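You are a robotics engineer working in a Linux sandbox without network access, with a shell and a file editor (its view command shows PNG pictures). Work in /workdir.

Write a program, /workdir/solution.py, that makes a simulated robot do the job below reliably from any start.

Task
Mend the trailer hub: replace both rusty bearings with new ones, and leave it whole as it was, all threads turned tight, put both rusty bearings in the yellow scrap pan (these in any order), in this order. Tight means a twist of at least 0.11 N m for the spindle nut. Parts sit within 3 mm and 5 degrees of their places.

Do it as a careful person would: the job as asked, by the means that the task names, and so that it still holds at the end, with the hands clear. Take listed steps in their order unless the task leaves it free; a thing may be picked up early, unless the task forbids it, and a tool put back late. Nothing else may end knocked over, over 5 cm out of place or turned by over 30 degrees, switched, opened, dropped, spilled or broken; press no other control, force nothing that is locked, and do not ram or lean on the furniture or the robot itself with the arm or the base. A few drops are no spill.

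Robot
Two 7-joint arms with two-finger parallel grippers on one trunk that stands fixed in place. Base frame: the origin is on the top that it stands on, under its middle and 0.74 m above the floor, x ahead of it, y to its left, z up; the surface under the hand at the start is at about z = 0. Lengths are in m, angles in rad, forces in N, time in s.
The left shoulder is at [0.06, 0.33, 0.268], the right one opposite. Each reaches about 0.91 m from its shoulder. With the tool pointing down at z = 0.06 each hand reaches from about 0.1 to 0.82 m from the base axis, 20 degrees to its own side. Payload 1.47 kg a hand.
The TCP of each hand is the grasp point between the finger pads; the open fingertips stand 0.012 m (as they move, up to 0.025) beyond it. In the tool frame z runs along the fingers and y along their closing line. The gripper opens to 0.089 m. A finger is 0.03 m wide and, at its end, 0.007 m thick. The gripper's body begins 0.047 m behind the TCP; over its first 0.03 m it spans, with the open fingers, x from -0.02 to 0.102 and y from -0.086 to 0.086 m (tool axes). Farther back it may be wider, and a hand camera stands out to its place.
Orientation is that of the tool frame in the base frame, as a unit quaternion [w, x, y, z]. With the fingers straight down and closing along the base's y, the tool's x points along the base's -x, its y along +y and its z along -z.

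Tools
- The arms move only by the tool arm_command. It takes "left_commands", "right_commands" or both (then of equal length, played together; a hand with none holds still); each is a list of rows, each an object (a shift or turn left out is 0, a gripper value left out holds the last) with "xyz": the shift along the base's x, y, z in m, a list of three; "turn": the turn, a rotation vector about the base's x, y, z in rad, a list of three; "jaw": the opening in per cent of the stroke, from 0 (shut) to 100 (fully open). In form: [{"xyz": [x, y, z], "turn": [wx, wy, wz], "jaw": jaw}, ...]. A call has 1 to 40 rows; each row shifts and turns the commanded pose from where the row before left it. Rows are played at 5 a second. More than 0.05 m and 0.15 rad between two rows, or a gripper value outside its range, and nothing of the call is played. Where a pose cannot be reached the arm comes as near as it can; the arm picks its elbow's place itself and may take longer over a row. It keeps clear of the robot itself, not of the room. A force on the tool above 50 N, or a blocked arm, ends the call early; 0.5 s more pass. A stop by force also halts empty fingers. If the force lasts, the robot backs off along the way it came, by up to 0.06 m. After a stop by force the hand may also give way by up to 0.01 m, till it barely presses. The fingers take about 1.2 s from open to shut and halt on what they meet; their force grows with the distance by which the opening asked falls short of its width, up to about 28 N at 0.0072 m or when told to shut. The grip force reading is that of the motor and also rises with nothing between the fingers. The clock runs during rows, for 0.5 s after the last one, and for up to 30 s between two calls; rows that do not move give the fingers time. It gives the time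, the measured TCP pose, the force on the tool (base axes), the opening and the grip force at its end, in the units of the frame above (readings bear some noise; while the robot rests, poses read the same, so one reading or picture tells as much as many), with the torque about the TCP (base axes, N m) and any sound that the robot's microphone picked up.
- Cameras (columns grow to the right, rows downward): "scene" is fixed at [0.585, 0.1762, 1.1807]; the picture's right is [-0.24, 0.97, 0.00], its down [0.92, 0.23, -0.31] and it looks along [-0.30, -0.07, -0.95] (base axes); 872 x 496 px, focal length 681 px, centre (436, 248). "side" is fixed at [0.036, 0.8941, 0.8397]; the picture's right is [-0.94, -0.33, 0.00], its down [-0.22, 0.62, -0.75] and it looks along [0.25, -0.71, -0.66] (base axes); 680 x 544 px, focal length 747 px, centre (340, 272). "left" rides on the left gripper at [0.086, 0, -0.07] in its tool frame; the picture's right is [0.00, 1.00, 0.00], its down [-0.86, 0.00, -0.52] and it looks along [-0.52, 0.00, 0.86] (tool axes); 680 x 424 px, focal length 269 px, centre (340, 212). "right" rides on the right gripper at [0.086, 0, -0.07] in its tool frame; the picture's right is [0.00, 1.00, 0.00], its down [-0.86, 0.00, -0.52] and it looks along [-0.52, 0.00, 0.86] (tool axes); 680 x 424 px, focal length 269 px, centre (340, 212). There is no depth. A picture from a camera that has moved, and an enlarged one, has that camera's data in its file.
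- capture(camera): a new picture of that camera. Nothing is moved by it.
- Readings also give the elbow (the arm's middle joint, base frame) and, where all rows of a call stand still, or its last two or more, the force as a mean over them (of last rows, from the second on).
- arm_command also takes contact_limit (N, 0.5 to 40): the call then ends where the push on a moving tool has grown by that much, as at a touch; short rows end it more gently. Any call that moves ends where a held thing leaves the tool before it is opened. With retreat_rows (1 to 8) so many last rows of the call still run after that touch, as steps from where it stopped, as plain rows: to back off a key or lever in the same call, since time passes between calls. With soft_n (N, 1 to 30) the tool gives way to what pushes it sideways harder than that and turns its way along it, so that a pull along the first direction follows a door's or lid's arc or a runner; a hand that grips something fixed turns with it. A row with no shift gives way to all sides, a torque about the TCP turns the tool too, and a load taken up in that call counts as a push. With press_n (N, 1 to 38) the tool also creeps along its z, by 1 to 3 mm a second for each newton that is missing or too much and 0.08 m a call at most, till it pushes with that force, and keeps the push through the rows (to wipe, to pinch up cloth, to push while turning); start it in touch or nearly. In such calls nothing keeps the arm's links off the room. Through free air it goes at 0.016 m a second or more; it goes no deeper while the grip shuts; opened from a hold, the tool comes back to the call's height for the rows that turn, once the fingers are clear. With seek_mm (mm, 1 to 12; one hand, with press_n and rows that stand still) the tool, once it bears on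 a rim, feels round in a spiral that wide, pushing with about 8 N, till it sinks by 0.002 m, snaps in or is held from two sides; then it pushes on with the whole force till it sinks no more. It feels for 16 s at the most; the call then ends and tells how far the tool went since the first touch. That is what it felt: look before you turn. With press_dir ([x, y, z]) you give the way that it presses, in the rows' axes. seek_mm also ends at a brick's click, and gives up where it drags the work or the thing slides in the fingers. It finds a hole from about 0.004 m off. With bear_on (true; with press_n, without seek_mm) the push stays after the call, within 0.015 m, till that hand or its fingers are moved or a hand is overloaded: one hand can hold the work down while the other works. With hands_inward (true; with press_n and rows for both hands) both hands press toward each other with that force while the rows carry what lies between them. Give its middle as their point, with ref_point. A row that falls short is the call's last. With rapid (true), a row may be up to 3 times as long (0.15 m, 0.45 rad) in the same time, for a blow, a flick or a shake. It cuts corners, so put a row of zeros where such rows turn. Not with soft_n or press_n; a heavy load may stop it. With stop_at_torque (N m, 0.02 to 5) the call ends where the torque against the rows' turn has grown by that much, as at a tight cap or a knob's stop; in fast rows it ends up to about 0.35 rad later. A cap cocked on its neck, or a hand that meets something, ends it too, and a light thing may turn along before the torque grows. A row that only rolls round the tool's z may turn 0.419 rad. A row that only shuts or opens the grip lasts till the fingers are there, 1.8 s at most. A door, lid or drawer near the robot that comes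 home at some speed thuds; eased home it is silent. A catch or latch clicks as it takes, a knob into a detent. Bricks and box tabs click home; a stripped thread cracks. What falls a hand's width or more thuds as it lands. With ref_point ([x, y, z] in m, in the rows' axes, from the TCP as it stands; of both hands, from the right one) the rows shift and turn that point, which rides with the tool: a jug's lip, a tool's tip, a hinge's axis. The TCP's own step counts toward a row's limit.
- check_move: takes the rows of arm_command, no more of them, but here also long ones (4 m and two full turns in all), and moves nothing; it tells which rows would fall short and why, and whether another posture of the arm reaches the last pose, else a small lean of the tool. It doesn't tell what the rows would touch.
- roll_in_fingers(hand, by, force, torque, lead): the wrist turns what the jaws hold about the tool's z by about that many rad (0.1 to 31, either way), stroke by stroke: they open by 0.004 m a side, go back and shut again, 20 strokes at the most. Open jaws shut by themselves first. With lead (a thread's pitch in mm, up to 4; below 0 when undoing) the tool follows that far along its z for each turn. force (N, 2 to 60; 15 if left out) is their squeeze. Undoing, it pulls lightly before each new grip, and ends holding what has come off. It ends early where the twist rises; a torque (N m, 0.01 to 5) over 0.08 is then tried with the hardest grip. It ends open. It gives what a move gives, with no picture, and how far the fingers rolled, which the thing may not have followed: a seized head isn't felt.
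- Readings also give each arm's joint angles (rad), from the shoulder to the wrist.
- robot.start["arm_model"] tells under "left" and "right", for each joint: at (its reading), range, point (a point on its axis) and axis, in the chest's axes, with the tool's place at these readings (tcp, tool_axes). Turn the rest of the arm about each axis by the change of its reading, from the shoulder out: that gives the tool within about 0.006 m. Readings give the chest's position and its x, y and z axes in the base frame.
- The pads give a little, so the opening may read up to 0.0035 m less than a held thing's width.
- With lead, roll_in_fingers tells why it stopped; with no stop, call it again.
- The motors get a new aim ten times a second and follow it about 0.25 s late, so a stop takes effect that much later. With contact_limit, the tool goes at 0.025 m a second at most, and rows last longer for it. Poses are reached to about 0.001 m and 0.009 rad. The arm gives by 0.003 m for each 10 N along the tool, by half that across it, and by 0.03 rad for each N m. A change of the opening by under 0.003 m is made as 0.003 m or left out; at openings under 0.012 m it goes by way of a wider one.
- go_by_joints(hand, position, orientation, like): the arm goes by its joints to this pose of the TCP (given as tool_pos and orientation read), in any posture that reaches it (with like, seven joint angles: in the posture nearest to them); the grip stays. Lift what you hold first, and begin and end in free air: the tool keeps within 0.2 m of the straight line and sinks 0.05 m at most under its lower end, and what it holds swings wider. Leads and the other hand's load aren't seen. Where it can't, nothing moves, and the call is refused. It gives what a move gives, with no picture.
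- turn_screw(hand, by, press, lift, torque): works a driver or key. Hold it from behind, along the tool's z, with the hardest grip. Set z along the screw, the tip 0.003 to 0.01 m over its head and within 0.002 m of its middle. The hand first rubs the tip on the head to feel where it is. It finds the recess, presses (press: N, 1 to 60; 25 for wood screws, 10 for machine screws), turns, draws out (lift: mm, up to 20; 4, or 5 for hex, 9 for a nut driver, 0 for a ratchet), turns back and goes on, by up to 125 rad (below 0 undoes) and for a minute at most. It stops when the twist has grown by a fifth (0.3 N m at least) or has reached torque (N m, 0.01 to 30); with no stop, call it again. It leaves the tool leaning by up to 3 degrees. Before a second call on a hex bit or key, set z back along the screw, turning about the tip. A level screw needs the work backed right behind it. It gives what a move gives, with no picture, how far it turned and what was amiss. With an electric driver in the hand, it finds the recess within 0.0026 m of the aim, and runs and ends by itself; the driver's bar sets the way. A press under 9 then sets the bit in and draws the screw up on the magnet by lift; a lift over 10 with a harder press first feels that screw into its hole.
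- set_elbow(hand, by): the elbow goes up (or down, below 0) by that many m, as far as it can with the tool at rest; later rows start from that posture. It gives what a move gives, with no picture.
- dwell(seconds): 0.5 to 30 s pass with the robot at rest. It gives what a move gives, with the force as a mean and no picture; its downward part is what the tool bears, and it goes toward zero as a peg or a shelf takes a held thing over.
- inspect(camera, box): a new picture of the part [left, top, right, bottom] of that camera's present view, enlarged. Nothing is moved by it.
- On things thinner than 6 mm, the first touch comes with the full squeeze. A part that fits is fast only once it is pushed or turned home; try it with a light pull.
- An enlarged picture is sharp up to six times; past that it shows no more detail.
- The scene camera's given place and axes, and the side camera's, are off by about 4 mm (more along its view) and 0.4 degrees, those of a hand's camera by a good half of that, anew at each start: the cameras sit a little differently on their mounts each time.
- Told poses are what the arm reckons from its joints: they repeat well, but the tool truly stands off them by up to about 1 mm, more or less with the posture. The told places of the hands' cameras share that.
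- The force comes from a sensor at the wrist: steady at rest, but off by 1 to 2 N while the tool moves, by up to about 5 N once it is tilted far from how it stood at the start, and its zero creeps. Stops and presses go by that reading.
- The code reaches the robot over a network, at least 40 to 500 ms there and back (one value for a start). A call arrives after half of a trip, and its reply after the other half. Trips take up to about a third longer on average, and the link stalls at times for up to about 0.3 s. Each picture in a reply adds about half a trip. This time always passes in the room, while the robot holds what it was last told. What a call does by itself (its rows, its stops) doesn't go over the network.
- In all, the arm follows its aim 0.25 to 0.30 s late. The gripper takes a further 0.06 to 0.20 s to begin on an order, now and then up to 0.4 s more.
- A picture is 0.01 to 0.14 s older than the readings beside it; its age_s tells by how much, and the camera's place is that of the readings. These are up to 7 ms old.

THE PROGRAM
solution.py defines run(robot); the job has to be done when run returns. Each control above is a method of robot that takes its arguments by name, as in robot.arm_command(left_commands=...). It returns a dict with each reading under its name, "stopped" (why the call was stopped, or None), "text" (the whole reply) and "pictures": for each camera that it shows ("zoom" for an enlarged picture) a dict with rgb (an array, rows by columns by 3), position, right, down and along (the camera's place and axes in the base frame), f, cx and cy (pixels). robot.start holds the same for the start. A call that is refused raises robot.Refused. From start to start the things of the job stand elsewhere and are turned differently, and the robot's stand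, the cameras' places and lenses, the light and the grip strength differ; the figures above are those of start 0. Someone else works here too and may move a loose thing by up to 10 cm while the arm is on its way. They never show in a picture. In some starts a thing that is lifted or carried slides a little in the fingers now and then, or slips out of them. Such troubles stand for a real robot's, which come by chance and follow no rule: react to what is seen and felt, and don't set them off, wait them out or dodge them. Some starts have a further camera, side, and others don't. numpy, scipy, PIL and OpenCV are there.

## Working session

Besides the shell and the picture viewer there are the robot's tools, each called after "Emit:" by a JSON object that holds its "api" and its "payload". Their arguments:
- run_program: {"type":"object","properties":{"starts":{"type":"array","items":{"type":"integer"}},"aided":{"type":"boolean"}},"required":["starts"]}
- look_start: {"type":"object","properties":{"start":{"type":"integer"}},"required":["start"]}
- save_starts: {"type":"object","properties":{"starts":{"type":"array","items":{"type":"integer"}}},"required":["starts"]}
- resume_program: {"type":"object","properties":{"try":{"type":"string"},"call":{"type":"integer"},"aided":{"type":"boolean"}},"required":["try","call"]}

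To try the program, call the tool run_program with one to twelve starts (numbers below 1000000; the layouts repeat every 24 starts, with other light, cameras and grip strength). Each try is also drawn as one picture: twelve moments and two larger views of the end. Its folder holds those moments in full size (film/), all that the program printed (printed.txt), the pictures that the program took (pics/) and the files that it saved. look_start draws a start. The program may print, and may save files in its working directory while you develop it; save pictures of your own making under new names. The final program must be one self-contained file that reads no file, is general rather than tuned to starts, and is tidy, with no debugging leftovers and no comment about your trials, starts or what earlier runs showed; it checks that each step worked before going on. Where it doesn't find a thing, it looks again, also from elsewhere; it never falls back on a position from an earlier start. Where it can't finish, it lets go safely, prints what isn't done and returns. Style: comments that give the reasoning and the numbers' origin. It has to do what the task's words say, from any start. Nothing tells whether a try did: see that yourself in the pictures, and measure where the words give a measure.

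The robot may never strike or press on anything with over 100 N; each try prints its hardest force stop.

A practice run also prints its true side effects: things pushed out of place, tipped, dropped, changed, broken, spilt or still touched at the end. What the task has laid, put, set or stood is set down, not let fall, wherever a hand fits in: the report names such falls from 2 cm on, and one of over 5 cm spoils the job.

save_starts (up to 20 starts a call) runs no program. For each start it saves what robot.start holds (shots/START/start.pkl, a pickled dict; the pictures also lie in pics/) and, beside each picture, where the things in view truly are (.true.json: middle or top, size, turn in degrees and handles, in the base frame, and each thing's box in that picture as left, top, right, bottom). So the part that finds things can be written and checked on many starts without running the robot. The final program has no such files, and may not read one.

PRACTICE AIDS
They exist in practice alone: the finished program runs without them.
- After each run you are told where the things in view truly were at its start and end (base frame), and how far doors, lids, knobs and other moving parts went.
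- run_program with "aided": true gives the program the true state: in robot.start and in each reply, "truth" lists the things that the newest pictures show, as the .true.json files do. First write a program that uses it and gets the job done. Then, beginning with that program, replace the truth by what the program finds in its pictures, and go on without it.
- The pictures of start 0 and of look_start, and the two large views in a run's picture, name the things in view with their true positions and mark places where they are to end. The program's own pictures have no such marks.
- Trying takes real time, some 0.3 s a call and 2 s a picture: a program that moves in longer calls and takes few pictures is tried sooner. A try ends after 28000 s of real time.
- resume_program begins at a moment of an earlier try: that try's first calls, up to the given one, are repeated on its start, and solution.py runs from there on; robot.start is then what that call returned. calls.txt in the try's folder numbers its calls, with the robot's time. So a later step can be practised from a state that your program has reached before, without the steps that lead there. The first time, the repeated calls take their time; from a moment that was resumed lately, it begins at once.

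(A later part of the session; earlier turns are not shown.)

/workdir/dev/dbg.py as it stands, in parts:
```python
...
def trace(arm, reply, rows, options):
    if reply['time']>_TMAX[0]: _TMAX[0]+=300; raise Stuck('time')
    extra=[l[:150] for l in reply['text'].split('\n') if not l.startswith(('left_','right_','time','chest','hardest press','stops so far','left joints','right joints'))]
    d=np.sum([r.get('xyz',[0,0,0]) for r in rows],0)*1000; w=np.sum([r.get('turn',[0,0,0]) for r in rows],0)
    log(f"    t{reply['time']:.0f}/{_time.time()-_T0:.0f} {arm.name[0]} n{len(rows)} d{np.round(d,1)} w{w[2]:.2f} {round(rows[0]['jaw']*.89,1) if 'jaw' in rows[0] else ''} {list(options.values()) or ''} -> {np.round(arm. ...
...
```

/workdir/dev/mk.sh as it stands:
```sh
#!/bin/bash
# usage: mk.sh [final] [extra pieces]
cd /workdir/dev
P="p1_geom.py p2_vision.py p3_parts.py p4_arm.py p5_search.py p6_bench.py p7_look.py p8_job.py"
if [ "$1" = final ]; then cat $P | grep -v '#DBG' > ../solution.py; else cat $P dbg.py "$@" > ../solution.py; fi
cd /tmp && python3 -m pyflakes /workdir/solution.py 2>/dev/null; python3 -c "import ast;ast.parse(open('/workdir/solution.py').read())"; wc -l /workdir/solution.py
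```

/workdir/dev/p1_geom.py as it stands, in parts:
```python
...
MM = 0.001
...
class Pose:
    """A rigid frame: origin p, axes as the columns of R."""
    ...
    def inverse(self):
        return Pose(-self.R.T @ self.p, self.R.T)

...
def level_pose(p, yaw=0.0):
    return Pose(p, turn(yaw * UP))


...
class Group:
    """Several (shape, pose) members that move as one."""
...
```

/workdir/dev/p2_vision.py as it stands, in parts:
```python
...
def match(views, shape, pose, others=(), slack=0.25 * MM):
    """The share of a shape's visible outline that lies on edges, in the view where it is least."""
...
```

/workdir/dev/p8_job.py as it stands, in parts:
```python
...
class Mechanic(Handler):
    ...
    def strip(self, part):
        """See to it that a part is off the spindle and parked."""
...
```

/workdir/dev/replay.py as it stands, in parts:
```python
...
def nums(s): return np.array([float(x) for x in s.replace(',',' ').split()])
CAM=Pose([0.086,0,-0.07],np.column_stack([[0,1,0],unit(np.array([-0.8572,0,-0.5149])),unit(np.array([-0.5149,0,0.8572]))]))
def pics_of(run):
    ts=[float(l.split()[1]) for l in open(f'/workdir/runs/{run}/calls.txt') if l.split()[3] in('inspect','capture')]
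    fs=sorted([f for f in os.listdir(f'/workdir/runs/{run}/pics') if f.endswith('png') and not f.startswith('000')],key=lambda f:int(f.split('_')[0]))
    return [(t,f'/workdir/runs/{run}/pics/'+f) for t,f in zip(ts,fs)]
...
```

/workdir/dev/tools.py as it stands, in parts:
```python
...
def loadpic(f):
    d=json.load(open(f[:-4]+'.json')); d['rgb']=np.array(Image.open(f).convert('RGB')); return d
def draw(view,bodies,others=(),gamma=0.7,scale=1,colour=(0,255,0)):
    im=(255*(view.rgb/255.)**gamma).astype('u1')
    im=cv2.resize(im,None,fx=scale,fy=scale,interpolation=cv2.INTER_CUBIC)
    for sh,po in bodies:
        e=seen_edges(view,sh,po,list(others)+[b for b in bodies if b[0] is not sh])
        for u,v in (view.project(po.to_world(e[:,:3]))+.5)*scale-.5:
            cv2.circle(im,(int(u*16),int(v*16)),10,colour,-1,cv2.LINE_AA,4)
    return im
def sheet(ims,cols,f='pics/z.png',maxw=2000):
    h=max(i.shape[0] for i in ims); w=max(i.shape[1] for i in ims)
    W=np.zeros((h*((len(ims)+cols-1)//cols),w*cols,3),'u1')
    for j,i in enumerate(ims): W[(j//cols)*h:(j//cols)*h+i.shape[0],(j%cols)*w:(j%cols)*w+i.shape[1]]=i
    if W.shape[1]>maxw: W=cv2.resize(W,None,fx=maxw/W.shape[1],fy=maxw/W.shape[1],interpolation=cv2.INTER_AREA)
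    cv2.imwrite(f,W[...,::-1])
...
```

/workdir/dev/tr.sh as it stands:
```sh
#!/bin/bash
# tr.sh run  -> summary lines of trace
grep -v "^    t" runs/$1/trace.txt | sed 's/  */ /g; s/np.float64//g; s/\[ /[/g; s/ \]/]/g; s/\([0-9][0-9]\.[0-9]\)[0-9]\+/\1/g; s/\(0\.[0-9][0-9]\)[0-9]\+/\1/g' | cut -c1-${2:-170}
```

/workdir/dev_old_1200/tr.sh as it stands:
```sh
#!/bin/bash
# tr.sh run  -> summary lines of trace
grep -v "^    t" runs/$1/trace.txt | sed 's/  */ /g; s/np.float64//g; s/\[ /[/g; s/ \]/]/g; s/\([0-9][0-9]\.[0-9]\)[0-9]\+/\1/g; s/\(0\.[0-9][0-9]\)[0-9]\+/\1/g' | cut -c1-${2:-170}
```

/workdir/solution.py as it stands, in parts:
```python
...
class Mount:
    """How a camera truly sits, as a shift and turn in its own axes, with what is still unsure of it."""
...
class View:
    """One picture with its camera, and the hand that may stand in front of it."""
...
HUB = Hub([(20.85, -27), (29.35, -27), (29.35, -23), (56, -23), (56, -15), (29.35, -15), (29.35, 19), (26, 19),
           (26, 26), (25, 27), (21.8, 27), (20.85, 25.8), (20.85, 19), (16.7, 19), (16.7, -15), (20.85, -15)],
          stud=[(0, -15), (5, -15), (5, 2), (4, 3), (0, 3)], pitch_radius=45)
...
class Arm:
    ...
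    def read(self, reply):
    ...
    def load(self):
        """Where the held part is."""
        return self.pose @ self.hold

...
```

Emit:
{"api": "run_program", "payload": {"starts": [224,225,226,227,228,229,230,231,232,233,234,235]}}

```text
start 224: the program ran to its end; ended at 2235 s after 1040 calls; force stops 0; side effects: none; picture: runs/048_start224/film.png
truly, at the start (base frame, m): new blue bearing middle [0.201, -0.05, 0.026], turned -3.0 degrees; new blue bearing middle [0.331, -0.243, 0.024], turned 123.0 degrees; hub body middle [0.24, 0.25, 0.1], turned -90.0 degrees; dust cap middle [0.24, 0.25, 0.144], turned -90.0 degrees; yellow scrap pan inside top [0.54, -0.27, 0.004], turned -90.0 degrees; axle stand middle [0.24, 0.25, 0.085], turned -90.0 degrees; hub leaflet middle [0.539, 0.103, 0.133], turned -91.0 degrees; hub board middle [0.28, 0.0, 0.009], turned -90.0 degrees
truly, at the end (base frame, m): new blue bearing middle [0.241, 0.25, 0.076], turned -81.0 degrees; new blue bearing middle [0.241, 0.25, 0.128], turned 150.0 degrees; hub body middle [0.241, 0.249, 0.1], turned 177.0 degrees; dust cap middle [0.241, 0.249, 0.144], turned -55.0 degrees; rusty bearing middle [0.54, -0.293, 0.013], turned -116.0 degrees; rusty bearing middle [0.539, -0.236, 0.013], turned -75.0 degrees; yellow scrap pan inside top [0.54, -0.27, 0.004], turned -90.0 degrees
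Trouble: the spindle nut left the fingers.
Trouble: the hub body is not where it was.
Trouble: no hand gets at the spindle nut.
Trouble: the dust cap left the fingers.
The hub is mended and both rusty bearings are in the pan.

start 225: the program ran to its end; ended at 1464 s after 778 calls; force stops 0; side effects: none; picture: runs/048_start225/film.png
truly, at the start (base frame, m): new blue bearing middle [0.207, 0.043, 0.026], turned 165.0 degrees; new blue bearing middle [0.223, -0.068, 0.026], turned 66.0 degrees; hub body middle [0.24, 0.3, 0.1], turned -90.0 degrees; dust cap middle [0.24, 0.3, 0.144], turned -90.0 degrees; yellow scrap pan inside top [0.54, -0.22, 0.004], turned -90.0 degrees; hub leaflet middle [0.514, 0.261, 0.133], turned -89.0 degrees; hub board middle [0.28, 0.05, 0.009], turned -90.0 degrees; axle stand middle [0.24, 0.3, 0.085], turned -90.0 degrees
truly, at the end (base frame, m): new blue bearing middle [0.241, 0.3, 0.076], turned -105.0 degrees; new blue bearing middle [0.241, 0.3, 0.128], turned 123.0 degrees; hub body middle [0.24, 0.3, 0.1], turned -91.0 degrees; dust cap middle [0.24, 0.3, 0.144], turned -45.0 degrees; rusty bearing middle [0.545, -0.243, 0.013], turned 60.0 degrees; rusty bearing middle [0.539, -0.188, 0.013], turned -75.0 degrees; yellow scrap pan inside top [0.54, -0.22, 0.004], turned -90.0 degrees
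Trouble: the washer is not where it was.
The hub is mended and both rusty bearings are in the pan.

start 226: the program ran to its end; ended at 1620 s after 834 calls; force stops 0; side effects: none; picture: runs/048_start226/film.png
truly, at the start (base frame, m): new blue bearing middle [0.305, -0.317, 0.024], turned 161.0 degrees; new blue bearing middle [0.333, -0.143, 0.026], turned 137.0 degrees; hub body middle [0.24, 0.25, 0.1], turned -90.0 degrees; dust cap middle [0.24, 0.25, 0.144], turned -90.0 degrees; yellow scrap pan inside top [0.54, -0.27, 0.004], turned -90.0 degrees; hub leaflet middle [0.513, 0.175, 0.133], turned -90.0 degrees; axle stand middle [0.24, 0.25, 0.085], turned -90.0 degrees; hub board middle [0.28, 0.0, 0.009], turned -90.0 degrees
truly, at the end (base frame, m): new blue bearing middle [0.238, 0.251, 0.128], turned -139.0 degrees; new blue bearing middle [0.238, 0.251, 0.076], turned 150.0 degrees; hub body middle [0.238, 0.251, 0.1], turned -90.0 degrees; dust cap middle [0.238, 0.251, 0.144], turned -74.0 degrees; rusty bearing middle [0.54, -0.294, 0.013], turned -105.0 degrees; rusty bearing middle [0.541, -0.238, 0.013], turned -75.0 degrees; yellow scrap pan inside top [0.54, -0.27, 0.004], turned -90.0 degrees
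Trouble: the new inner bearing left the fingers.
The hub is mended and both rusty bearings are in the pan.

start 227: the program ran to its end; ended at 1755 s after 845 calls; force stops 0; side effects: none; picture: runs/048_start227/film.png
truly, at the start (base frame, m): new blue bearing middle [0.254, -0.128, 0.026], turned -29.0 degrees; new blue bearing middle [0.16, -0.234, 0.019], turned 76.0 degrees; hub body middle [0.24, 0.25, 0.1], turned -90.0 degrees; dust cap middle [0.24, 0.25, 0.144], turned -90.0 degrees; yellow scrap pan inside top [0.54, -0.27, 0.004], turned -90.0 degrees; axle stand middle [0.24, 0.25, 0.085], turned -90.0 degrees; hub leaflet middle [0.559, 0.22, 0.133], turned -97.0 degrees; hub board middle [0.28, 0.0, 0.009], turned -90.0 degrees
truly, at the end (base frame, m): new blue bearing middle [0.241, 0.25, 0.076], turned -15.0 degrees; new blue bearing middle [0.24, 0.25, 0.128], turned 151.0 degrees; hub body middle [0.241, 0.251, 0.1], turned -90.0 degrees; dust cap middle [0.241, 0.251, 0.144], turned -74.0 degrees; rusty bearing middle [0.545, -0.294, 0.013], turned -120.0 degrees; rusty bearing middle [0.544, -0.238, 0.013], turned 172.0 degrees; yellow scrap pan inside top [0.54, -0.27, 0.004], turned -90.0 degrees
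Trouble: the rusty outer bearing left the fingers.
The hub is mended and both rusty bearings are in the pan.

start 228: the program ran to its end; ended at 1520 s after 801 calls; force stops 0; side effects: none; picture: runs/048_start228/film.png
truly, at the start (base frame, m): new blue bearing middle [0.218, 0.105, 0.026], turned 163.0 degrees; new blue bearing middle [0.293, -0.225, 0.024], turned -112.0 degrees; hub body middle [0.24, 0.25, 0.1], turned -90.0 degrees; dust cap middle [0.24, 0.25, 0.144], turned -90.0 degrees; yellow scrap pan inside top [0.54, -0.27, 0.004], turned -90.0 degrees; hub leaflet middle [0.517, 0.112, 0.133], turned -89.0 degrees; hub board middle [0.28, 0.0, 0.009], turned -90.0 degrees; axle stand middle [0.24, 0.25, 0.085], turned -90.0 degrees
truly, at the end (base frame, m): new blue bearing middle [0.24, 0.25, 0.076], turned 58.0 degrees; new blue bearing middle [0.239, 0.25, 0.128], turned -84.0 degrees; hub body middle [0.239, 0.249, 0.1], turned -91.0 degrees; dust cap middle [0.239, 0.249, 0.144], turned -45.0 degrees; rusty bearing middle [0.542, -0.293, 0.013], turned -165.0 degrees; rusty bearing middle [0.541, -0.237, 0.013], turned 163.0 degrees; yellow scrap pan inside top [0.54, -0.27, 0.004], turned -90.0 degrees
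The hub is mended and both rusty bearings are in the pan.

start 229: the program ran to its end; ended at 1774 s after 817 calls; force stops 0; side effects: none; picture: runs/048_start229/film.png
truly, at the start (base frame, m): new blue bearing middle [0.239, -0.261, 0.024], turned -80.0 degrees; new blue bearing middle [0.218, -0.335, 0.024], turned -42.0 degrees; hub body middle [0.24, 0.25, 0.1], turned -90.0 degrees; dust cap middle [0.24, 0.25, 0.144], turned -90.0 degrees; yellow scrap pan inside top [0.54, -0.27, 0.004], turned -90.0 degrees; hub board middle [0.28, 0.0, 0.009], turned -90.0 degrees; axle stand middle [0.24, 0.25, 0.085], turned -90.0 degrees; hub leaflet middle [0.573, 0.256, 0.133], turned -89.0 degrees
truly, at the end (base frame, m): new blue bearing middle [0.241, 0.249, 0.128], turned -5.0 degrees; new blue bearing middle [0.241, 0.249, 0.076], turned -29.0 degrees; hub body middle [0.241, 0.249, 0.1], turned -100.0 degrees; dust cap middle [0.241, 0.249, 0.144], turned -75.0 degrees; rusty bearing middle [0.544, -0.293, 0.013], turned -118.0 degrees; rusty bearing middle [0.544, -0.238, 0.013], turned -45.0 degrees; yellow scrap pan inside top [0.54, -0.27, 0.004], turned -90.0 degrees
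The hub is mended and both rusty bearings are in the pan.

start 230: the program ran to its end; ended at 2166 s after 1028 calls; force stops 0; side effects: none; picture: runs/048_start230/film.png
truly, at the start (base frame, m): new blue bearing middle [0.207, -0.091, 0.026], turned 68.0 degrees; new blue bearing middle [0.311, -0.164, 0.024], turned -166.0 degrees; hub body middle [0.24, 0.25, 0.1], turned -90.0 degrees; dust cap middle [0.24, 0.25, 0.144], turned -90.0 degrees; yellow scrap pan inside top [0.54, -0.27, 0.004], turned -90.0 degrees; hub leaflet middle [0.527, 0.26, 0.133], turned -82.0 degrees; axle stand middle [0.24, 0.25, 0.085], turned -90.0 degrees; hub board middle [0.28, 0.0, 0.009], turned -90.0 degrees; yellow scrap pan middle [0.54, -0.27, 0.014], turned -90.0 degrees
truly, at the end (base frame, m): new blue bearing middle [0.24, 0.25, 0.076], turned -11.0 degrees; new blue bearing middle [0.239, 0.25, 0.128], turned -120.0 degrees; hub body middle [0.24, 0.25, 0.1], turned -92.0 degrees; dust cap middle [0.24, 0.25, 0.144], turned -80.0 degrees; rusty bearing middle [0.542, -0.295, 0.013], turned -165.0 degrees; rusty bearing middle [0.542, -0.238, 0.013], turned -74.0 degrees; yellow scrap pan inside top [0.54, -0.27, 0.004], turned -90.0 degrees
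Trouble: the new inner bearing left the fingers.
Trouble: the new inner bearing is not where it was.
Trouble: the new inner bearing left the fingers.
Trouble: the spindle nut left the fingers.
The hub is mended and both rusty bearings are in the pan.

start 231: the program ran to its end; ended at 1456 s after 776 calls; force stops 0; side effects: none; picture: runs/048_start231/film.png
truly, at the start (base frame, m): new blue bearing middle [0.159, -0.259, 0.018], turned 101.0 degrees; hub body middle [0.24, 0.25, 0.1], turned -90.0 degrees; dust cap middle [0.24, 0.25, 0.144], turned -90.0 degrees; yellow scrap pan inside top [0.54, -0.27, 0.004], turned -90.0 degrees; hub leaflet middle [0.511, 0.209, 0.133], turned -91.0 degrees; axle stand middle [0.24, 0.25, 0.085], turned -90.0 degrees; hub board middle [0.28, 0.0, 0.009], turned -90.0 degrees
truly, at the end (base frame, m): new blue bearing middle [0.24, 0.25, 0.076], turned -97.0 degrees; new blue bearing middle [0.24, 0.25, 0.128], turned -180.0 degrees; hub body middle [0.24, 0.25, 0.1], turned -107.0 degrees; dust cap middle [0.24, 0.25, 0.144], turned -77.0 degrees; rusty bearing middle [0.544, -0.294, 0.013], turned 67.0 degrees; rusty bearing middle [0.545, -0.236, 0.013], turned -74.0 degrees; yellow scrap pan inside top [0.54, -0.27, 0.004], turned -90.0 degrees
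Trouble: the new outer bearing left the fingers.
The hub is mended and both rusty bearings are in the pan.

start 232: the program ran to its end; ended at 2395 s after 985 calls; force stops 0; side effects: none; picture: runs/048_start232/film.png
truly, at the start (base frame, m): new blue bearing middle [0.199, 0.071, 0.026], turned 155.0 degrees; new blue bearing middle [0.293, -0.223, 0.024], turned -139.0 degrees; hub body middle [0.24, 0.25, 0.1], turned -90.0 degrees; dust cap middle [0.24, 0.25, 0.144], turned -90.0 degrees; yellow scrap pan inside top [0.54, -0.27, 0.004], turned -90.0 degrees; axle stand middle [0.24, 0.25, 0.085], turned -90.0 degrees; hub leaflet middle [0.559, 0.218, 0.133], turned -95.0 degrees; hub board middle [0.28, 0.0, 0.009], turned -90.0 degrees
truly, at the end (base frame, m): new blue bearing middle [0.241, 0.25, 0.076], turned 59.0 degrees; new blue bearing middle [0.241, 0.25, 0.128], turned -110.0 degrees; hub body middle [0.241, 0.251, 0.1], turned -92.0 degrees; dust cap middle [0.241, 0.251, 0.144], turned -60.0 degrees; rusty bearing middle [0.544, -0.292, 0.013], turned -104.0 degrees; rusty bearing middle [0.544, -0.237, 0.013], turned -81.0 degrees; yellow scrap pan inside top [0.54, -0.27, 0.004], turned -90.0 degrees
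Trouble: the hub body left the fingers.
Trouble: the hub body left the fingers.
Trouble: the new outer bearing left the fingers.
Trouble: the new outer bearing left the fingers.
Trouble: the new outer bearing is not where it was.
The hub is mended and both rusty bearings are in the pan.

start 233: the program ran to its end; ended at 1684 s after 833 calls; force stops 0; side effects: none; picture: runs/048_start233/film.png
truly, at the start (base frame, m): new blue bearing middle [0.258, -0.318, 0.024], turned -63.0 degrees; new blue bearing middle [0.235, -0.098, 0.026], turned 69.0 degrees; hub body middle [0.24, 0.25, 0.1], turned -90.0 degrees; dust cap middle [0.24, 0.25, 0.144], turned -90.0 degrees; yellow scrap pan inside top [0.54, -0.27, 0.004], turned -90.0 degrees; hub leaflet middle [0.529, 0.22, 0.133], turned -94.0 degrees; hub board middle [0.28, 0.0, 0.009], turned -90.0 degrees; axle stand middle [0.24, 0.25, 0.085], turned -90.0 degrees; yellow scrap pan middle [0.54, -0.27, 0.014], turned -90.0 degrees
truly, at the end (base frame, m): new blue bearing middle [0.24, 0.25, 0.128], turned -38.0 degrees; new blue bearing middle [0.24, 0.25, 0.076], turned -23.0 degrees; hub body middle [0.241, 0.25, 0.1], turned -92.0 degrees; dust cap middle [0.241, 0.25, 0.144], turned -74.0 degrees; rusty bearing middle [0.542, -0.294, 0.013], turned -121.0 degrees; rusty bearing middle [0.542, -0.238, 0.013], turned -60.0 degrees; yellow scrap pan inside top [0.54, -0.27, 0.004], turned -90.0 degrees
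The hub is mended and both rusty bearings are in the pan.

start 234: the program ran to its end; ended at 1770 s after 831 calls; force stops 0; side effects: none; picture: runs/048_start234/film.png
truly, at the start (base frame, m): new blue bearing middle [0.161, 0.005, 0.02], turned 64.0 degrees; new blue bearing middle [0.254, -0.168, 0.024], turned -143.0 degrees; hub body middle [0.24, 0.35, 0.1], turned -90.0 degrees; dust cap middle [0.24, 0.35, 0.144], turned -90.0 degrees; yellow scrap pan inside top [0.54, -0.17, 0.004], turned -90.0 degrees; hub board middle [0.28, 0.1, 0.009], turned -90.0 degrees; hub leaflet middle [0.518, 0.306, 0.133], turned -90.0 degrees
truly, at the end (base frame, m): new blue bearing middle [0.24, 0.351, 0.076], turned -103.0 degrees; new blue bearing middle [0.24, 0.35, 0.128], turned -72.0 degrees; hub body middle [0.241, 0.351, 0.1], turned -90.0 degrees; dust cap middle [0.241, 0.351, 0.144], turned -45.0 degrees; rusty bearing middle [0.54, -0.201, 0.013], turned 146.0 degrees; rusty bearing middle [0.541, -0.137, 0.013], turned -106.0 degrees; yellow scrap pan inside top [0.54, -0.17, 0.004], turned -90.0 degrees
The hub is mended and both rusty bearings are in the pan.

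start 235: the program ran to its end; ended at 1582 s after 800 calls; force stops 0; side effects: none; picture: runs/048_start235/film.png
truly, at the start (base frame, m): new blue bearing middle [0.236, -0.102, 0.026], turned 8.0 degrees; new blue bearing middle [0.335, -0.266, 0.024], turned 158.0 degrees; hub body middle [0.24, 0.25, 0.1], turned -90.0 degrees; dust cap middle [0.24, 0.25, 0.144], turned -90.0 degrees; yellow scrap pan inside top [0.54, -0.27, 0.004], turned -90.0 degrees; hub board middle [0.28, 0.0, 0.009], turned -90.0 degrees; axle stand middle [0.24, 0.25, 0.085], turned -90.0 degrees; hub leaflet middle [0.53, 0.199, 0.133], turned -86.0 degrees
truly, at the end (base frame, m): new blue bearing middle [0.24, 0.25, 0.076], turned 22.0 degrees; new blue bearing middle [0.24, 0.25, 0.128], turned -162.0 degrees; hub body middle [0.24, 0.25, 0.1], turned -92.0 degrees; dust cap middle [0.24, 0.25, 0.144], turned -59.0 degrees; rusty bearing middle [0.546, -0.293, 0.013], turned -121.0 degrees; rusty bearing middle [0.544, -0.236, 0.013], turned -75.0 degrees; yellow scrap pan inside top [0.54, -0.27, 0.004], turned -90.0 degrees
The hub is mended and both rusty bearings are in the pan.
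```

```bash
cd /workdir; python3 - <<'E'
import glob,re
for f in sorted(glob.glob('runs/04[0-6]*/trace.txt')):
    step=None; seq=[]; on=False
    for l in open(f):
        if l.startswith('STEP'):
            step=l[5:].strip()
            if step=='fitting the hub body': on=True
        m=re.match(r'\s+TRUTH hub body \((.*?)\) (\S+)',l)
        if m and on and abs(float(m[1].split(',')[2])-0.1)<0.003:
            y=(float(m[2])+45)%90-45
            if not seq or seq[-1][1]!=y: seq.append((step.replace('fitting the ','')[:9],y))
    if seq and (max(abs(y) for _,y in seq)>2): print(f[5:-10],seq)
E
```

```text
040_start123 [('hub body', -2.0), ('spindle n', -3.0)]
041_start135 [('hub body', -2.0), ('spindle n', -3.0)]
045_start157 [('hub body', -1.0), ('new outer', 3.0)]
046_start158 [('hub body', -11.0), ('spindle n', -12.0)]
046_start160 [('hub body', 0.0), ('spindle n', -3.0)]
046_start161 [('hub body', 0.0), ('spindle n', -3.0)]
```

```bash
cd /workdir; dev/tr.sh 046_start158 170 | grep -i "hub body" | head -30; cat dev/tools.py | head -40; ls runs/048_start231/pics | wc -l; ls runs/048_start231/pics | sed -n 1,12p; grep -n "class Hub" -A28 dev/p1_geom.py
```

```text
 TRUTH hub body (0.24, 0.25, 0.1) -90.0 0
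 TRUTH hub body (0.24, 0.24, 0.1) -90.0 0
STAND [238.5 249.5] 0.55 [('hub body', (100.0), -0.01, 0.76)]
STEP taking the hub body off
STAND [238.5 249.2] 0.55 [('hub body', (100.0), -0.01, 0.76)]
ON SPINDLE? hub body 0.77 0.03 100.0
DROP hub body [220.3 77.3 82.3]
 TRUTH hub body (0.29, 0.07, 0.04) -96.0 0
ON SPINDLE? hub body 0.04 0.31 100.0
EXAMINED hub body [220.0 77.2 44.] [288.4 76.1 43.6] tilt 0.00 score 0.51 red 0.0 through 0.0
REVIEW hub body [7. 7. 0.] 0.52
REVIEW hub body [7. 7. 0.] 0.52
STEP fitting the hub body
 ABSENT hub body 0.01 0.57
CONFIRM hub body [289.0 75.7 43.9] [0.55 -0.39 -0.08] 0.59
HOLD hub body [-0.60 0.61 0.07] 0.55 tilt 0.00 at [237.9 251.7 196.6]
 TRUTH hub body (0.23, 0.25, 0.19) -101.0 0
SANK hub body True -0.2
STAND [238.1 251.0] 0.48 [('hub body', (100.0), -0.17, 0.69)]
ON SPINDLE? hub body 0.69 0.02 100.0
 TRUTH hub body (0.23, 0.25, 0.1) -101.0 0
STAND [238.3 250.9] 0.49 [('hub body', (100.0), 0.3, 0.66)]
 TRUTH hub body (0.24, 0.25, 0.1) -101.0 0
 TRUTH hub body (0.23, 0.25, 0.1) -102.0 0
 TRUTH hub body (0.23, 0.25, 0.1) -102.0 0
import json,glob,sys,pickle
from PIL import Image
np.set_printoptions(precision=4, suppress=True, linewidth=170)
def loadpic(f):
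    d=json.load(open(f[:-4]+'.json')); d['rgb']=np.array(Image.open(f).convert('RGB')); return d
def draw(view,bodies,others=(),gamma=0.7,scale=1,colour=(0,255,0)):
    im=(255*(view.rgb/255.)**gamma).astype('u1')
    im=cv2.resize(im,None,fx=scale,fy=scale,interpolation=cv2.INTER_CUBIC)
    for sh,po in bodies:
        e=seen_edges(view,sh,po,list(others)+[b for b in bodies if b[0] is not sh])
        for u,v in (view.project(po.to_world(e[:,:3]))+.5)*scale-.5:
            cv2.circle(im,(int(u*16),int(v*16)),10,colour,-1,cv2.LINE_AA,4)
    return im
def sheet(ims,cols,f='pics/z.png',maxw=2000):
    h=max(i.shape[0] for i in ims); w=max(i.shape[1] for i in ims)
    W=np.zeros((h*((len(ims)+cols-1)//cols),w*cols,3),'u1')
    for j,i in enumerate(ims): W[(j//cols)*h:(j//cols)*h+i.shape[0],(j%cols)*w:(j%cols)*w+i.shape[1]]=i
    if W.shape[1]>maxw: W=cv2.resize(W,None,fx=maxw/W.shape[1],fy=maxw/W.shape[1],interpolation=cv2.INTER_AREA)
    cv2.imwrite(f,W[...,::-1])
def surveys():
    out={}
    for f in sorted(glob.glob('runs/02[34]_start*/survey.pkl')): out[int(f.split('start')[1].split('/')[0])]=f
    return out
def survey(f):
    d,T=pickle.load(open(f,'rb')); V={}
    for k,(pic,h) in d.items(): V[k]=View(pic,Mount(.004,.007),*((Pose(h[0],h[1]),h[2]) if h else ()))
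    return V,T
182
000_left.json
000_left.png
000_right.json
000_right.png
000_scene.json
000_scene.png
000_side.json
000_side.png
001_left.json
001_left.png
002_right.json
002_right.png
198:class Hub(Turned):
199-    """The hub body: turned, with four wheel studs on its flange, at 45 degrees to its x axis."""
200-
201-    def __init__(self, profile, stud, pitch_radius):
202-        super().__init__(profile)
203-        self.stud = Turned(stud)
204-        self.seats = pitch_radius * MM * np.array(list(itertools.product((-1, 1), (-1, 1), (0,)))) / np.sqrt(2)
205-        self.surface = np.vstack([self.surface] + [self.stud.surface + s for s in self.seats])
206-
207-    def distance(self, points):
208-        folded = np.concatenate([np.abs(points[..., :2]), points[..., 2:]], -1)
209-        return np.minimum(super().distance(points), self.stud.distance(folded - self.seats[-1]))
210-
211-    def edges(self, eye):
212-        return np.vstack([super().edges(eye)] + [self.stud.edges(eye - s) + np.r_[s, 0, 0, 0] for s in self.seats])
213-
214-
215-class Slab:
216-    """A box that shows by its upper rim; sizes in mm."""
217-
218-    def __init__(self, low, high):
219-        self.low, self.high = np.array(low) * MM, np.array(high) * MM
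220-        (x0, y0, _), (x1, y1, z) = self.low, self.high
221-        self.rims = loop_edge(np.array([(x0, y0, z), (x1, y0, z), (x1, y1, z), (x0, y1, z)]), 3 * MM)
222-        self.surface = np.array(list(itertools.product(np.linspace(x0, x1, int((x1 - x0) / 0.0014) + 2),
223-                                                       np.linspace(y0, y1, int((y1 - y0) / 0.0014) + 2), [z])))
224-
225-    def distance(self, points):
226-        return box_distance(points, self.low, self.high)
```

```bash
cd /workdir; sed -n '/^class View/,$p' dev/p2_vision.py | sed -n '60,240p'; cat dev/replay.py | head -50
```

```text
            for low, high in hand_boxes(self.width)[:9]:
                a, b = (low - eye) / rays, (high - eye) / rays
                enter = np.minimum(a, b).max(axis=-1)
                seen &= ~((enter < np.maximum(a, b).min(axis=-1)) & (enter > 0) & (enter < 0.97))
        return seen

    def thin_edges(self):
        """Edges one pixel wide, as their direction at twice its angle, so that light and dark sides count alike."""
        image = cv2.GaussianBlur(np.log(self.rgb.astype(np.float32) + 30), (0, 0), 1.2)
        gx, gy = cv2.Scharr(image, -1, 1, 0) / 32, cv2.Scharr(image, -1, 0, 1) / 32
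        field = np.dstack([(gx * gx - gy * gy).sum(2), 2 * (gx * gy).sum(2)])
        power = np.linalg.norm(field, axis=2, keepdims=True)
        angle = np.arctan2(field[..., 1], field[..., 0]) / 2
        across = np.dstack([np.cos(angle), np.sin(angle)])
        grid = np.dstack(np.meshgrid(*map(np.arange, self.size)))
        ridge = (power >= lookup(power, grid + across)) & (power > lookup(power, grid - across))
        # An edge counts by half where it is five times as steep as the picture's grain.
        grain = max(25 * np.percentile(power, 35), 0.008 ** 2)
        return (ridge * field / (power + grain)).astype(np.float32)

    def covered(self, bodies, margin):
        """Which pixels show one of the (shape, pose) bodies, or lie within so many pixels of one."""
        mask = np.zeros(self.rgb.shape[:2], np.uint8)
        for shape, pose in bodies:
            surface = pose.to_world(shape.surface)
            u, v = self.project(surface[self.shows(surface)]).round().astype(int).T
            mask[v, u] = 1
        return cv2.dilate(mask, np.ones((2 * int(margin) + 1,) * 2)) > 0

    def cornered(self, points, radius, known):
        """How much the edges around each point run in different directions, apart from those of known bodies."""
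        field, scale = self.edge_field(1).copy(), self.pixels_per_metre(points.mean(axis=0))
        field[self.covered(known, 3 * MM * scale)] = 0
        window = (int(2.2 * radius * scale),) * 2
        mixed = cv2.blur(np.linalg.norm(field, axis=2), window) - np.linalg.norm(cv2.blur(field, window), axis=2)
        return lookup(mixed[..., None], self.project(points))[:, 0]

    def edge_field(self, blur):
        """The thin edges spread by so many pixels, scaled so that a clear straight edge peaks near 1."""
        blur = round(max(blur, 0.7), 1)
        if not self.fields:
            self.fields[0] = self.thin_edges()
        if blur not in self.fields:
            self.fields[blur] = cv2.GaussianBlur(self.fields[0], (0, 0), blur) * np.float32(blur * 2.5)
        return self.fields[blur]

    def normals(self, edges):
        """Unit normals in the picture of edge points given as rows of point and tangent."""
        along = unit(self.project(edges[:, :3] + 1e-4 * edges[:, 3:]) - self.project(edges[:, :3]))
        return np.c_[-along[:, 1], along[:, 0]]

    def response(self, uv, normals, blur):
        doubled = np.c_[normals[:, 0] ** 2 - normals[:, 1] ** 2, 2 * normals[:, 0] * normals[:, 1]]
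        found = lookup(self.edge_field(blur), uv)
        return found[..., 0] * np.float32(doubled[:, 0]) + found[..., 1] * np.float32(doubled[:, 1])


RAY_STEPS = np.cumsum(np.minimum(0.4 * 1.12 ** np.arange(60), 3.0)) * MM


def unhidden(points, eye, bodies):
    """Whether the lines from points to the eye pass all (shape, pose) bodies."""
    rays = points[:, None] + RAY_STEPS[:, None] * unit(eye - points)[:, None]
    free = np.ones(len(points), bool)
    for shape, pose in bodies:
        free[free] = shape.distance(pose.to_local(rays[free])).min(axis=1) > -0.25 * MM
    return free


def thinned(rows, most):
    return rows[np.linspace(0, len(rows) - 1, min(len(rows), most)).round().astype(int)]


def seen_edges(view, shape, pose, others=(), most=1200):
    """The edge points of a shape, in its own frame, that a view should show."""
    eye = view.camera().p
    edges = thinned(shape.edges(pose.to_local(eye)), most)
    edges = edges[view.shows(pose.to_world(edges[:, :3]))]
    return edges[unhidden(pose.to_world(edges[:, :3]), eye, [(shape, pose), *others])]


def agreement(found, normals):
    """The mean response of an outline in the direction where it is weakest, so that no straight edge passes for it."""
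    angles = np.arange(4) * np.pi / 4
    weights = (normals @ [np.cos(angles), np.sin(angles)]) ** 4 + 1e-3
    return (np.clip(found, -0.3, 1) @ np.float32(weights / weights.sum(axis=0))).min(axis=-1)


def match(views, shape, pose, others=(), slack=0.25 * MM):
    """The share of a shape's visible outline that lies on edges, in the view where it is least."""
    shares = []
    for view in views:
        edges = placed(seen_edges(view, shape, pose, others), pose)
        if len(edges) > 25:
            blur, normals = max(slack * view.pixels_per_metre(pose.p), 1.0), view.normals(edges)
            shares.append(agreement(view.response(view.project(edges[:, :3]), normals, blur), normals))
    return float(min(shares, default=0.0))


def shows_through(view, body, shape, pose):
    """The share of the edges of a shape that show although a body should hide them."""
    edges = placed(seen_edges(view, shape, pose), pose)
    edges = edges[~unhidden(edges[:, :3], view.camera().p, [body])]
    if len(edges) < 25:
        return 0.0
    blur = max(0.3 * MM * view.pixels_per_metre(pose.p), 1.0)
    return np.clip(view.response(view.project(edges[:, :3]), view.normals(edges), blur), -0.3, 1).mean()


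def fit(views, shape, pose, spread, others=(), windows=(1.5, 0.8, 0.4, 0.2), axes=np.eye(3), calibrate=False):
    """Pull a shape's outline onto the pictures' edges, in ever narrower windows (mm).

    spread: how far the pose may be off, as three shifts and three turns, along and about the axes.
    With calibrate, the mount of the views' camera is refined along with the pose.
    """
    mount = views[0].mount
    size = 12 if calibrate else 6
    prior = np.zeros((12, 12))
    for block in (slice(0, 3), slice(3, 6)):
        prior[block, block] = axes @ np.diag(1 / np.maximum(spread[block], 1e-5) ** 2) @ axes.T
    prior[6:, 6:] = np.linalg.inv(mount.covariance)
    prior, state = prior[:size, :size], np.zeros(size)
    stiffness = prior

    def pixels(view, edges, x):
        error = mount.error + x[6:] if calibrate else None
        return view.project(pose.moved(x[:3], x[3:6]).to_world(edges[:, :3]), error)

    for window in windows:
        now = pose.moved(state[:3], state[3:6])
        tracks = []
        for view in views:
            edges = seen_edges(view, shape, now, others)
            if len(edges):
                normals, uv = view.normals(placed(edges, now)), pixels(view, edges, state)
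                slopes = np.column_stack([((pixels(view, edges, state + 1e-5 * e) - uv) * normals).sum(1) / 1e-5
                                          for e in np.eye(size)])
                tracks.append((view, edges, normals, slopes, max(window * MM * view.pixels_per_metre(now.p), 0.8)))
        for _ in range(6):
            stiffness, pull = prior.copy(), -prior @ state
            for view, edges, normals, slopes, reach in tracks:
                offsets = np.arange(-3 * reach, 3 * reach + 0.01, min(reach / 2, 1.0))[:, None]
                found = view.response(pixels(view, edges, state) + offsets[..., None] * normals, normals, 0.7)
                found = np.maximum(found, 0) ** 2 * np.exp(-0.5 * (offsets / reach) ** 2) * (offsets[1] - offsets[0])
                total = found.sum(0) + 1e-9
                # Neighbouring points share their errors, so each counts as if it were off by 3 pixels.
                weight = total / (total + 0.3) / 3.0 ** 2
                stiffness += slopes.T @ (slopes * weight[:, None])
                pull += slopes.T @ (weight * (found * offsets).sum(0) / total)
            state += 1.4 * np.linalg.solve(stiffness, pull)
    if calibrate:
        mount.error = mount.error + state[6:]
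        mount.covariance = np.linalg.inv(stiffness)[6:, 6:]
    return pose.moved(state[:3], state[3:6])


def scan(view, shape, pose, shifts, slack, others=()):
    """How well the outline of a shape matches at each of many shifts from a pose."""
    edges = placed(thinned(seen_edges(view, shape, pose, others, 320), 120), pose)
    if len(edges) < 20:
        return np.zeros(len(shifts))
    camera = view.camera()
    x, y, z = np.float32(camera.to_local(edges[:, :3]).T)[:, None] + np.float32(shifts @ camera.R).T[..., None]
    uv = np.dstack([x, y]) * (view.f / np.maximum(z, 1e-3))[..., None] + np.float32(view.centre)
    normals = view.normals(edges)
    return agreement(view.response(uv, normals, slack * view.pixels_per_metre(pose.p)), normals)


def square_grid(reach, step):
    line = np.arange(-round(reach / step), round(reach / step) + 1) * step
    return np.array(list(itertools.product(line, line, [0.0])))


def best_shift(views, shape, pose, reach, others=(), slack=0.6 * MM):
    """The pose, shifted in the level to where its outline matches best."""
    shifts = square_grid(reach, 1 * MM)
    scores = sum(scan(view, shape, pose, shifts, slack, others) for view in views)
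    return pose.moved(shifts[np.argmax(scores)])
# offline: rebuild the two views before each EXAMINED line of a run
import re,os,subprocess
def nums(s): return np.array([float(x) for x in s.replace(',',' ').split()])
CAM=Pose([0.086,0,-0.07],np.column_stack([[0,1,0],unit(np.array([-0.8572,0,-0.5149])),unit(np.array([-0.5149,0,0.8572]))]))
def pics_of(run):
    ts=[float(l.split()[1]) for l in open(f'/workdir/runs/{run}/calls.txt') if l.split()[3] in('inspect','capture')]
    fs=sorted([f for f in os.listdir(f'/workdir/runs/{run}/pics') if f.endswith('png') and not f.startswith('000')],key=lambda f:int(f.split('_')[0]))
    return [(t,f'/workdir/runs/{run}/pics/'+f) for t,f in zip(ts,fs)]
def examines(run):
    P=pics_of(run); mounts={}; out=[]; moves=[]; bodies={}; truth={}
    for l in open(f'/workdir/runs/{run}/trace.txt'):
        m=re.match(r'CALIBRATED (\w+) \[(.*?)\] (\S+) \[(.*?)\]',l)
        if m:
            M=Mount(.0025,.005); M.error=nums(m[4])/1000; mounts[m[1][0]]=M
            p=nums(m[2])/1000; p[2]=0
            if m[1]=='right': bodies[BOARD]=level_pose(p,0)
            else: bodies[PLATE]=Pose(p); bodies[SPINDLE]=Pose(p)
        m=re.match(r'HOLD dust cap \[(.*?)\]',l)
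        if m and 'cap' not in bodies: 
            M=Mount(.0025,.005); M.error=mounts['l'].error.copy(); M.error[0]-=nums(m[1])[1]/1000; mounts['l']=M; bodies['cap']=None
        m=re.match(r'    t(\d+)/\d+ (\w) .* w([\d.]+) j',l)
        if m: moves.append((int(m[1]),m[2],float(m[3])/1000))
        m=re.match(r'\s+TRUTH (.*) \(([^)]*)\) (\S+) (\S+)',l)
        if m: truth.setdefault(m[1],[]).append((nums(m[2]),float(m[4]) if m[4]!='None' else 0))
        m=re.match(r'EXAMINED (.*?) \[(.*?)\] \[(.*?)\] tilt (\S+) score (\S+)',l)
        if m:
            fs=[(t,f) for t,f in P if t<=moves[-1][0]+1.9 and f.endswith('zoom.png') and json.load(open(f[:-4]+'.json'))['position'][2]<0.6][-2:]
            views=[]
            for t,f in fs:
                mv=[x for x in moves if x[0]<=t+0.5][-1]; pic=loadpic(f); v=View(pic,mounts[mv[1]])
                v.tool=v.told@CAM.inverse(); v.width=mv[2]; views.append(v)
            name=m[1]; key={'spacer':'brass spacer','washer':'thrust washer'}.get(name,name)
            if 'bearing' in name: key='rusty bearing' if 'rusty' in name else 'new blue bearing'
            pt=nums(m[2])/1000; T=[t for t in truth.get(key,[])[-(6 if 'bearing' in name else 1):]]
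            T=min(T[::-1],key=lambda t:np.linalg.norm(t[0]-pt)) if T else (np.zeros(3),0)
            out.append(dict(run=run,name=name,point=pt,old=(nums(m[3])/1000,float(m[4]),float(m[5])),views=views,truth=T,others=[(k,v) for k,v in bodies.items() if k!='cap'],files=[f for _,f in fs]))
    return out
PARTS={p.name:p for k in('rusty','new') for p in hub_parts(k)}
```

```bash
cd /workdir; dev/mk.sh >/dev/null; cp solution.py /tmp/dbgsol.py; cp final_v2.py solution.py; grep -n "class Group" -A22 dev/p1_geom.py | head -30; cat > /tmp/t54.py <<'E'
import os,pickle; os.chdir('/tmp')
exec(open('/tmp/dbgsol.py').read()); exec(open('/workdir/dev/tools.py').read()); exec(open('/workdir/dev/replay.py').read())
def hubviews(run):
    P=pics_of(run); mounts={}; out=[]; moves=[]; truth=-90; pend=None; cap=False
    for l in open(f'/workdir/runs/{run}/trace.txt'):
        m=re.match(r'CALIBRATED (\w+) \[(.*?)\] (\S+) \[(.*?)\]',l)
        if m: M=Mount(.0025,.005); M.error=nums(m[4])/1000; mounts[m[1][0]]=M
        m=re.match(r'HOLD dust cap \[(.*?)\]',l)
        if m and not cap: M=Mount(.0025,.005); M.error=mounts['l'].error.copy(); M.error[0]-=nums(m[1])[1]/1000; mounts['l']=M; cap=True
        m=re.match(r'    t(\d+)/\d+ (\w) .* w([\d.]+) j',l)
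        if m: moves.append((int(m[1]),m[2],float(m[3])/1000))
        m=re.match(r'\s+TRUTH hub body \(([^)]*)\) (\S+) (\S+)',l)
        if m:
            truth=float(m[2])
            if pend: pend['truth']=truth
        if not l.startswith('      TRUTH'): pend=None
        kind=None
        m=re.match(r'HOLD hub body .* at \[(.*?)\]',l)
        if m: kind,p,est='hold',nums(m[1])/1000,None
        m=re.match(r"STAND \[(.*?)\] \S+ \[\('hub body', np.float64\(\S+\), (\S+),",l)
        if m: kind,p,est='stand',np.r_[nums(m[1])/1000,0.1],float(m[2])
        m=re.match(r"CONFIRM hub body \[(.*?)\]",l)
        if m: kind,p,est='confirm',nums(m[1])/1000,None
        if kind:
            fs=[(t,f) for t,f in P if t<=moves[-1][0]+1.9 and f.endswith('zoom.png') and json.load(open(f[:-4]+'.json'))['position'][2]<0.6][-1:]
            t,f=fs[0]; mv=moves[-1]; v=View(loadpic(f),mounts[mv[1]]); v.tool=v.told@CAM.inverse(); v.width=mv[2]
            pend=dict(run=run,kind=kind,p=p,est=est,view=v,truth=truth,file=f); out.append(pend)
    return out
if __name__=='__main__':
    H=hubviews('046_start158')
    print([(h['kind'],h['est'],h['truth']) for h in H])
    sheet([draw(h['view'],[(HUB,level_pose(h['p'],np.radians(h['truth'])))]) for h in H[:6]],3,'/workdir/pics/z.png',1800)
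E
python3 /tmp/t54.py
```

```text
235:class Group:
236-    """Several (shape, pose) members that move as one."""
237-
238-    def __init__(self, members):
239-        self.members = members
240-
241-    @functools.cached_property
242-    def surface(self):
243-        return np.vstack([pose.to_world(shape.surface) for shape, pose in self.members])
244-
245-    def distance(self, points):
246-        return np.min([shape.distance(pose.to_local(points)) for shape, pose in self.members], axis=0)
247-
248-    def edges(self, eye):
249-        return np.vstack([placed(shape.edges(pose.to_local(eye)), pose) for shape, pose in self.members])
[('stand', -0.01, -90.0), ('stand', -0.01, -90.0), ('confirm', None, -96.0), ('hold', None, -101.0), ('stand', -0.17, -101.0), ('stand', 0.3, -101.0)]
```

View /workdir/pics/z.png

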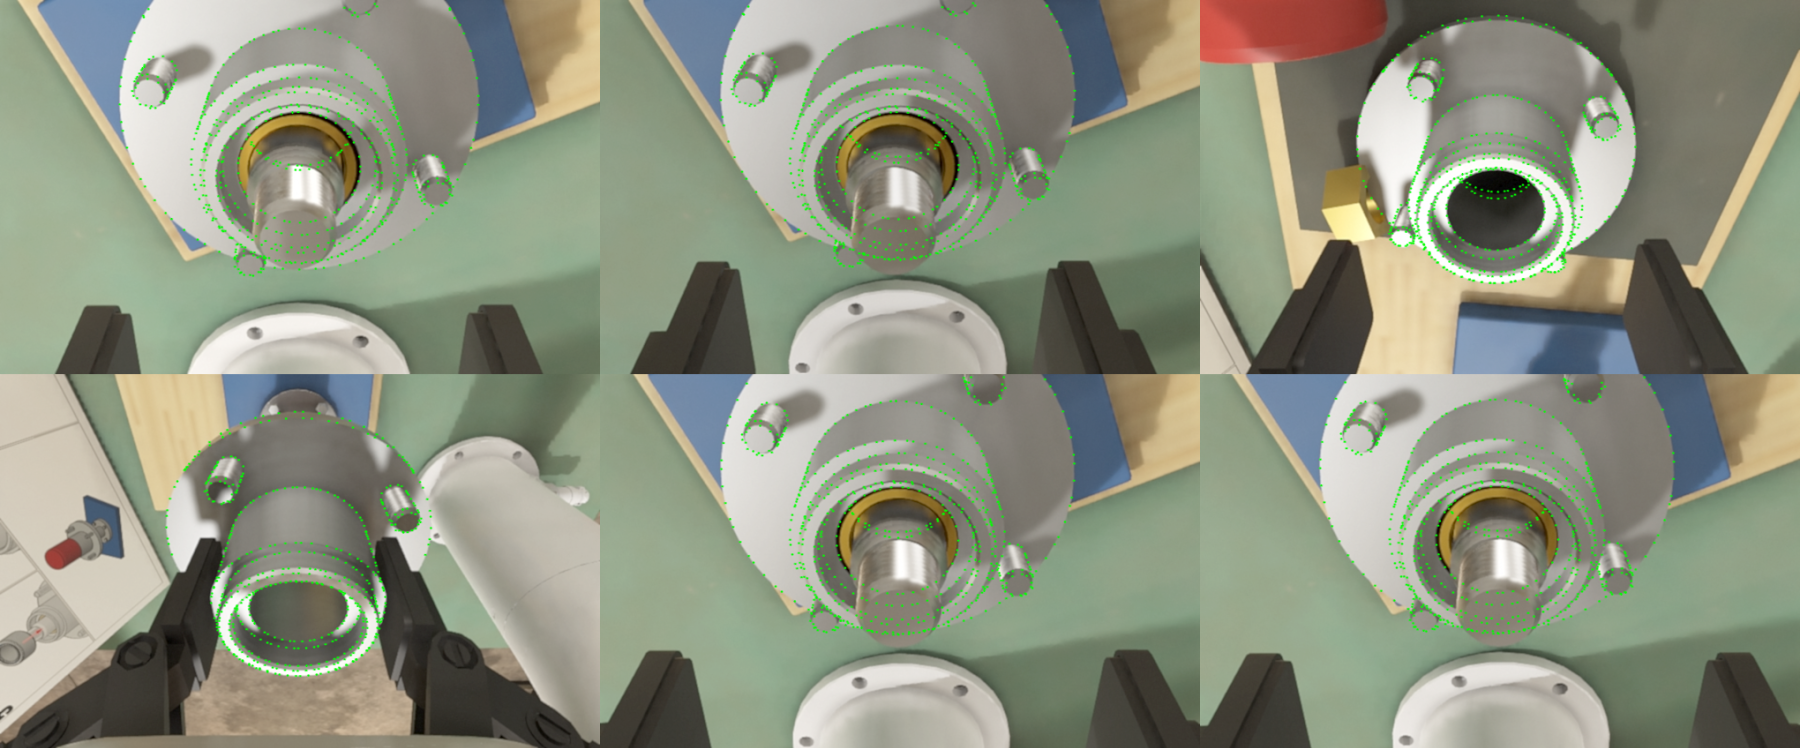

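```bash
cd /workdir; cat > /tmp/t55.py <<'E'
__name__='x'
exec(open('/tmp/t54.py').read())
import time,multiprocessing as mp
STUDS=Group([(HUB.stud,Pose(s)) for s in HUB.seats])
def one(run):
    res=[]
    try: H=hubviews(run)
    except Exception as e: return res
    for h in H:
        t0=time.time(); spins=np.arange(-45,45,1.5)
        sc=np.array([match([h['view']],STUDS,level_pose(h['p'],np.radians(s)),[(HUB,level_pose(h['p'],np.radians(s)))],0.6*MM) for s in spins])
        b=spins[sc.argmax()]; d=np.abs((spins-b+45)%90-45)
        res.append((run,h['kind'],(b-h['truth']+45)%90-45,sc.max(),sc[d>7].max(),None if h['est'] is None else (np.degrees(h['est'])-h['truth']+45)%90-45,time.time()-t0))
    return res
runs=[r.split('/')[-2] for r in sorted(glob.glob('/workdir/runs/04[0-6]*/trace.txt'))]
R=[x for r in runs for x in one(r)]
for k in('stand','confirm','hold'):
    X=[r for r in R if r[1]==k]; e=np.array([r[2] for r in X])
    print(k,len(X),'err pct',np.percentile(np.abs(e),[50,90,100]),'mean',e.mean().round(2),'best',np.percentile([r[3] for r in X],[0,5,50]).round(2),'second',np.percentile([r[4] for r in X],[50,95,100]).round(2),'t',np.mean([r[6] for r in X]).round(2))
print([(r[0],r[1],round(r[2]),round(r[3],2),round(r[4],2)) for r in R if abs(r[2])>3])
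old=np.array([r[5] for r in R if r[5] is not None]); print('old errors >4:',(np.abs(old)>4).sum(),'of',len(old))
E
time python3 /tmp/t55.py 2>&1 | sed 's/np.float64//g' | cut -c1-900
```

```text
stand 214 err pct [0. 1. 1.] mean -0.01 best [0.47 0.54 0.61] second [0.06 0.1  0.13] t 0.41
confirm 127 err pct [ 0.5  1.  36. ] mean -0.08 best [0.03 0.39 0.57] second [0.05 0.07 0.08] t 0.46
hold 54 err pct [0. 1. 1.] mean 0.01 best [0.36 0.44 0.51] second [0.06 0.09 0.09] t 0.36
[('041_start124', 'confirm', 30, (0.56), (0.06)), ('041_start124', 'confirm', 30, (0.6), (0.03)), ('041_start129', 'confirm', -5, (0.16), (0.03)), ('041_start130', 'confirm', 36, (0.06), (0.03)), ('042_start137', 'confirm', -33, (0.58), (0.05)), ('042_start137', 'confirm', -33, (0.52), (0.06)), ('042_start139', 'confirm', -30, (0.56), (0.05)), ('044_start153', 'confirm', -14, (0.03), (0.02))]
old errors >4: 5 of 214
real	2m54.574s
user	2m48.830s
sys	0m2.326s
```

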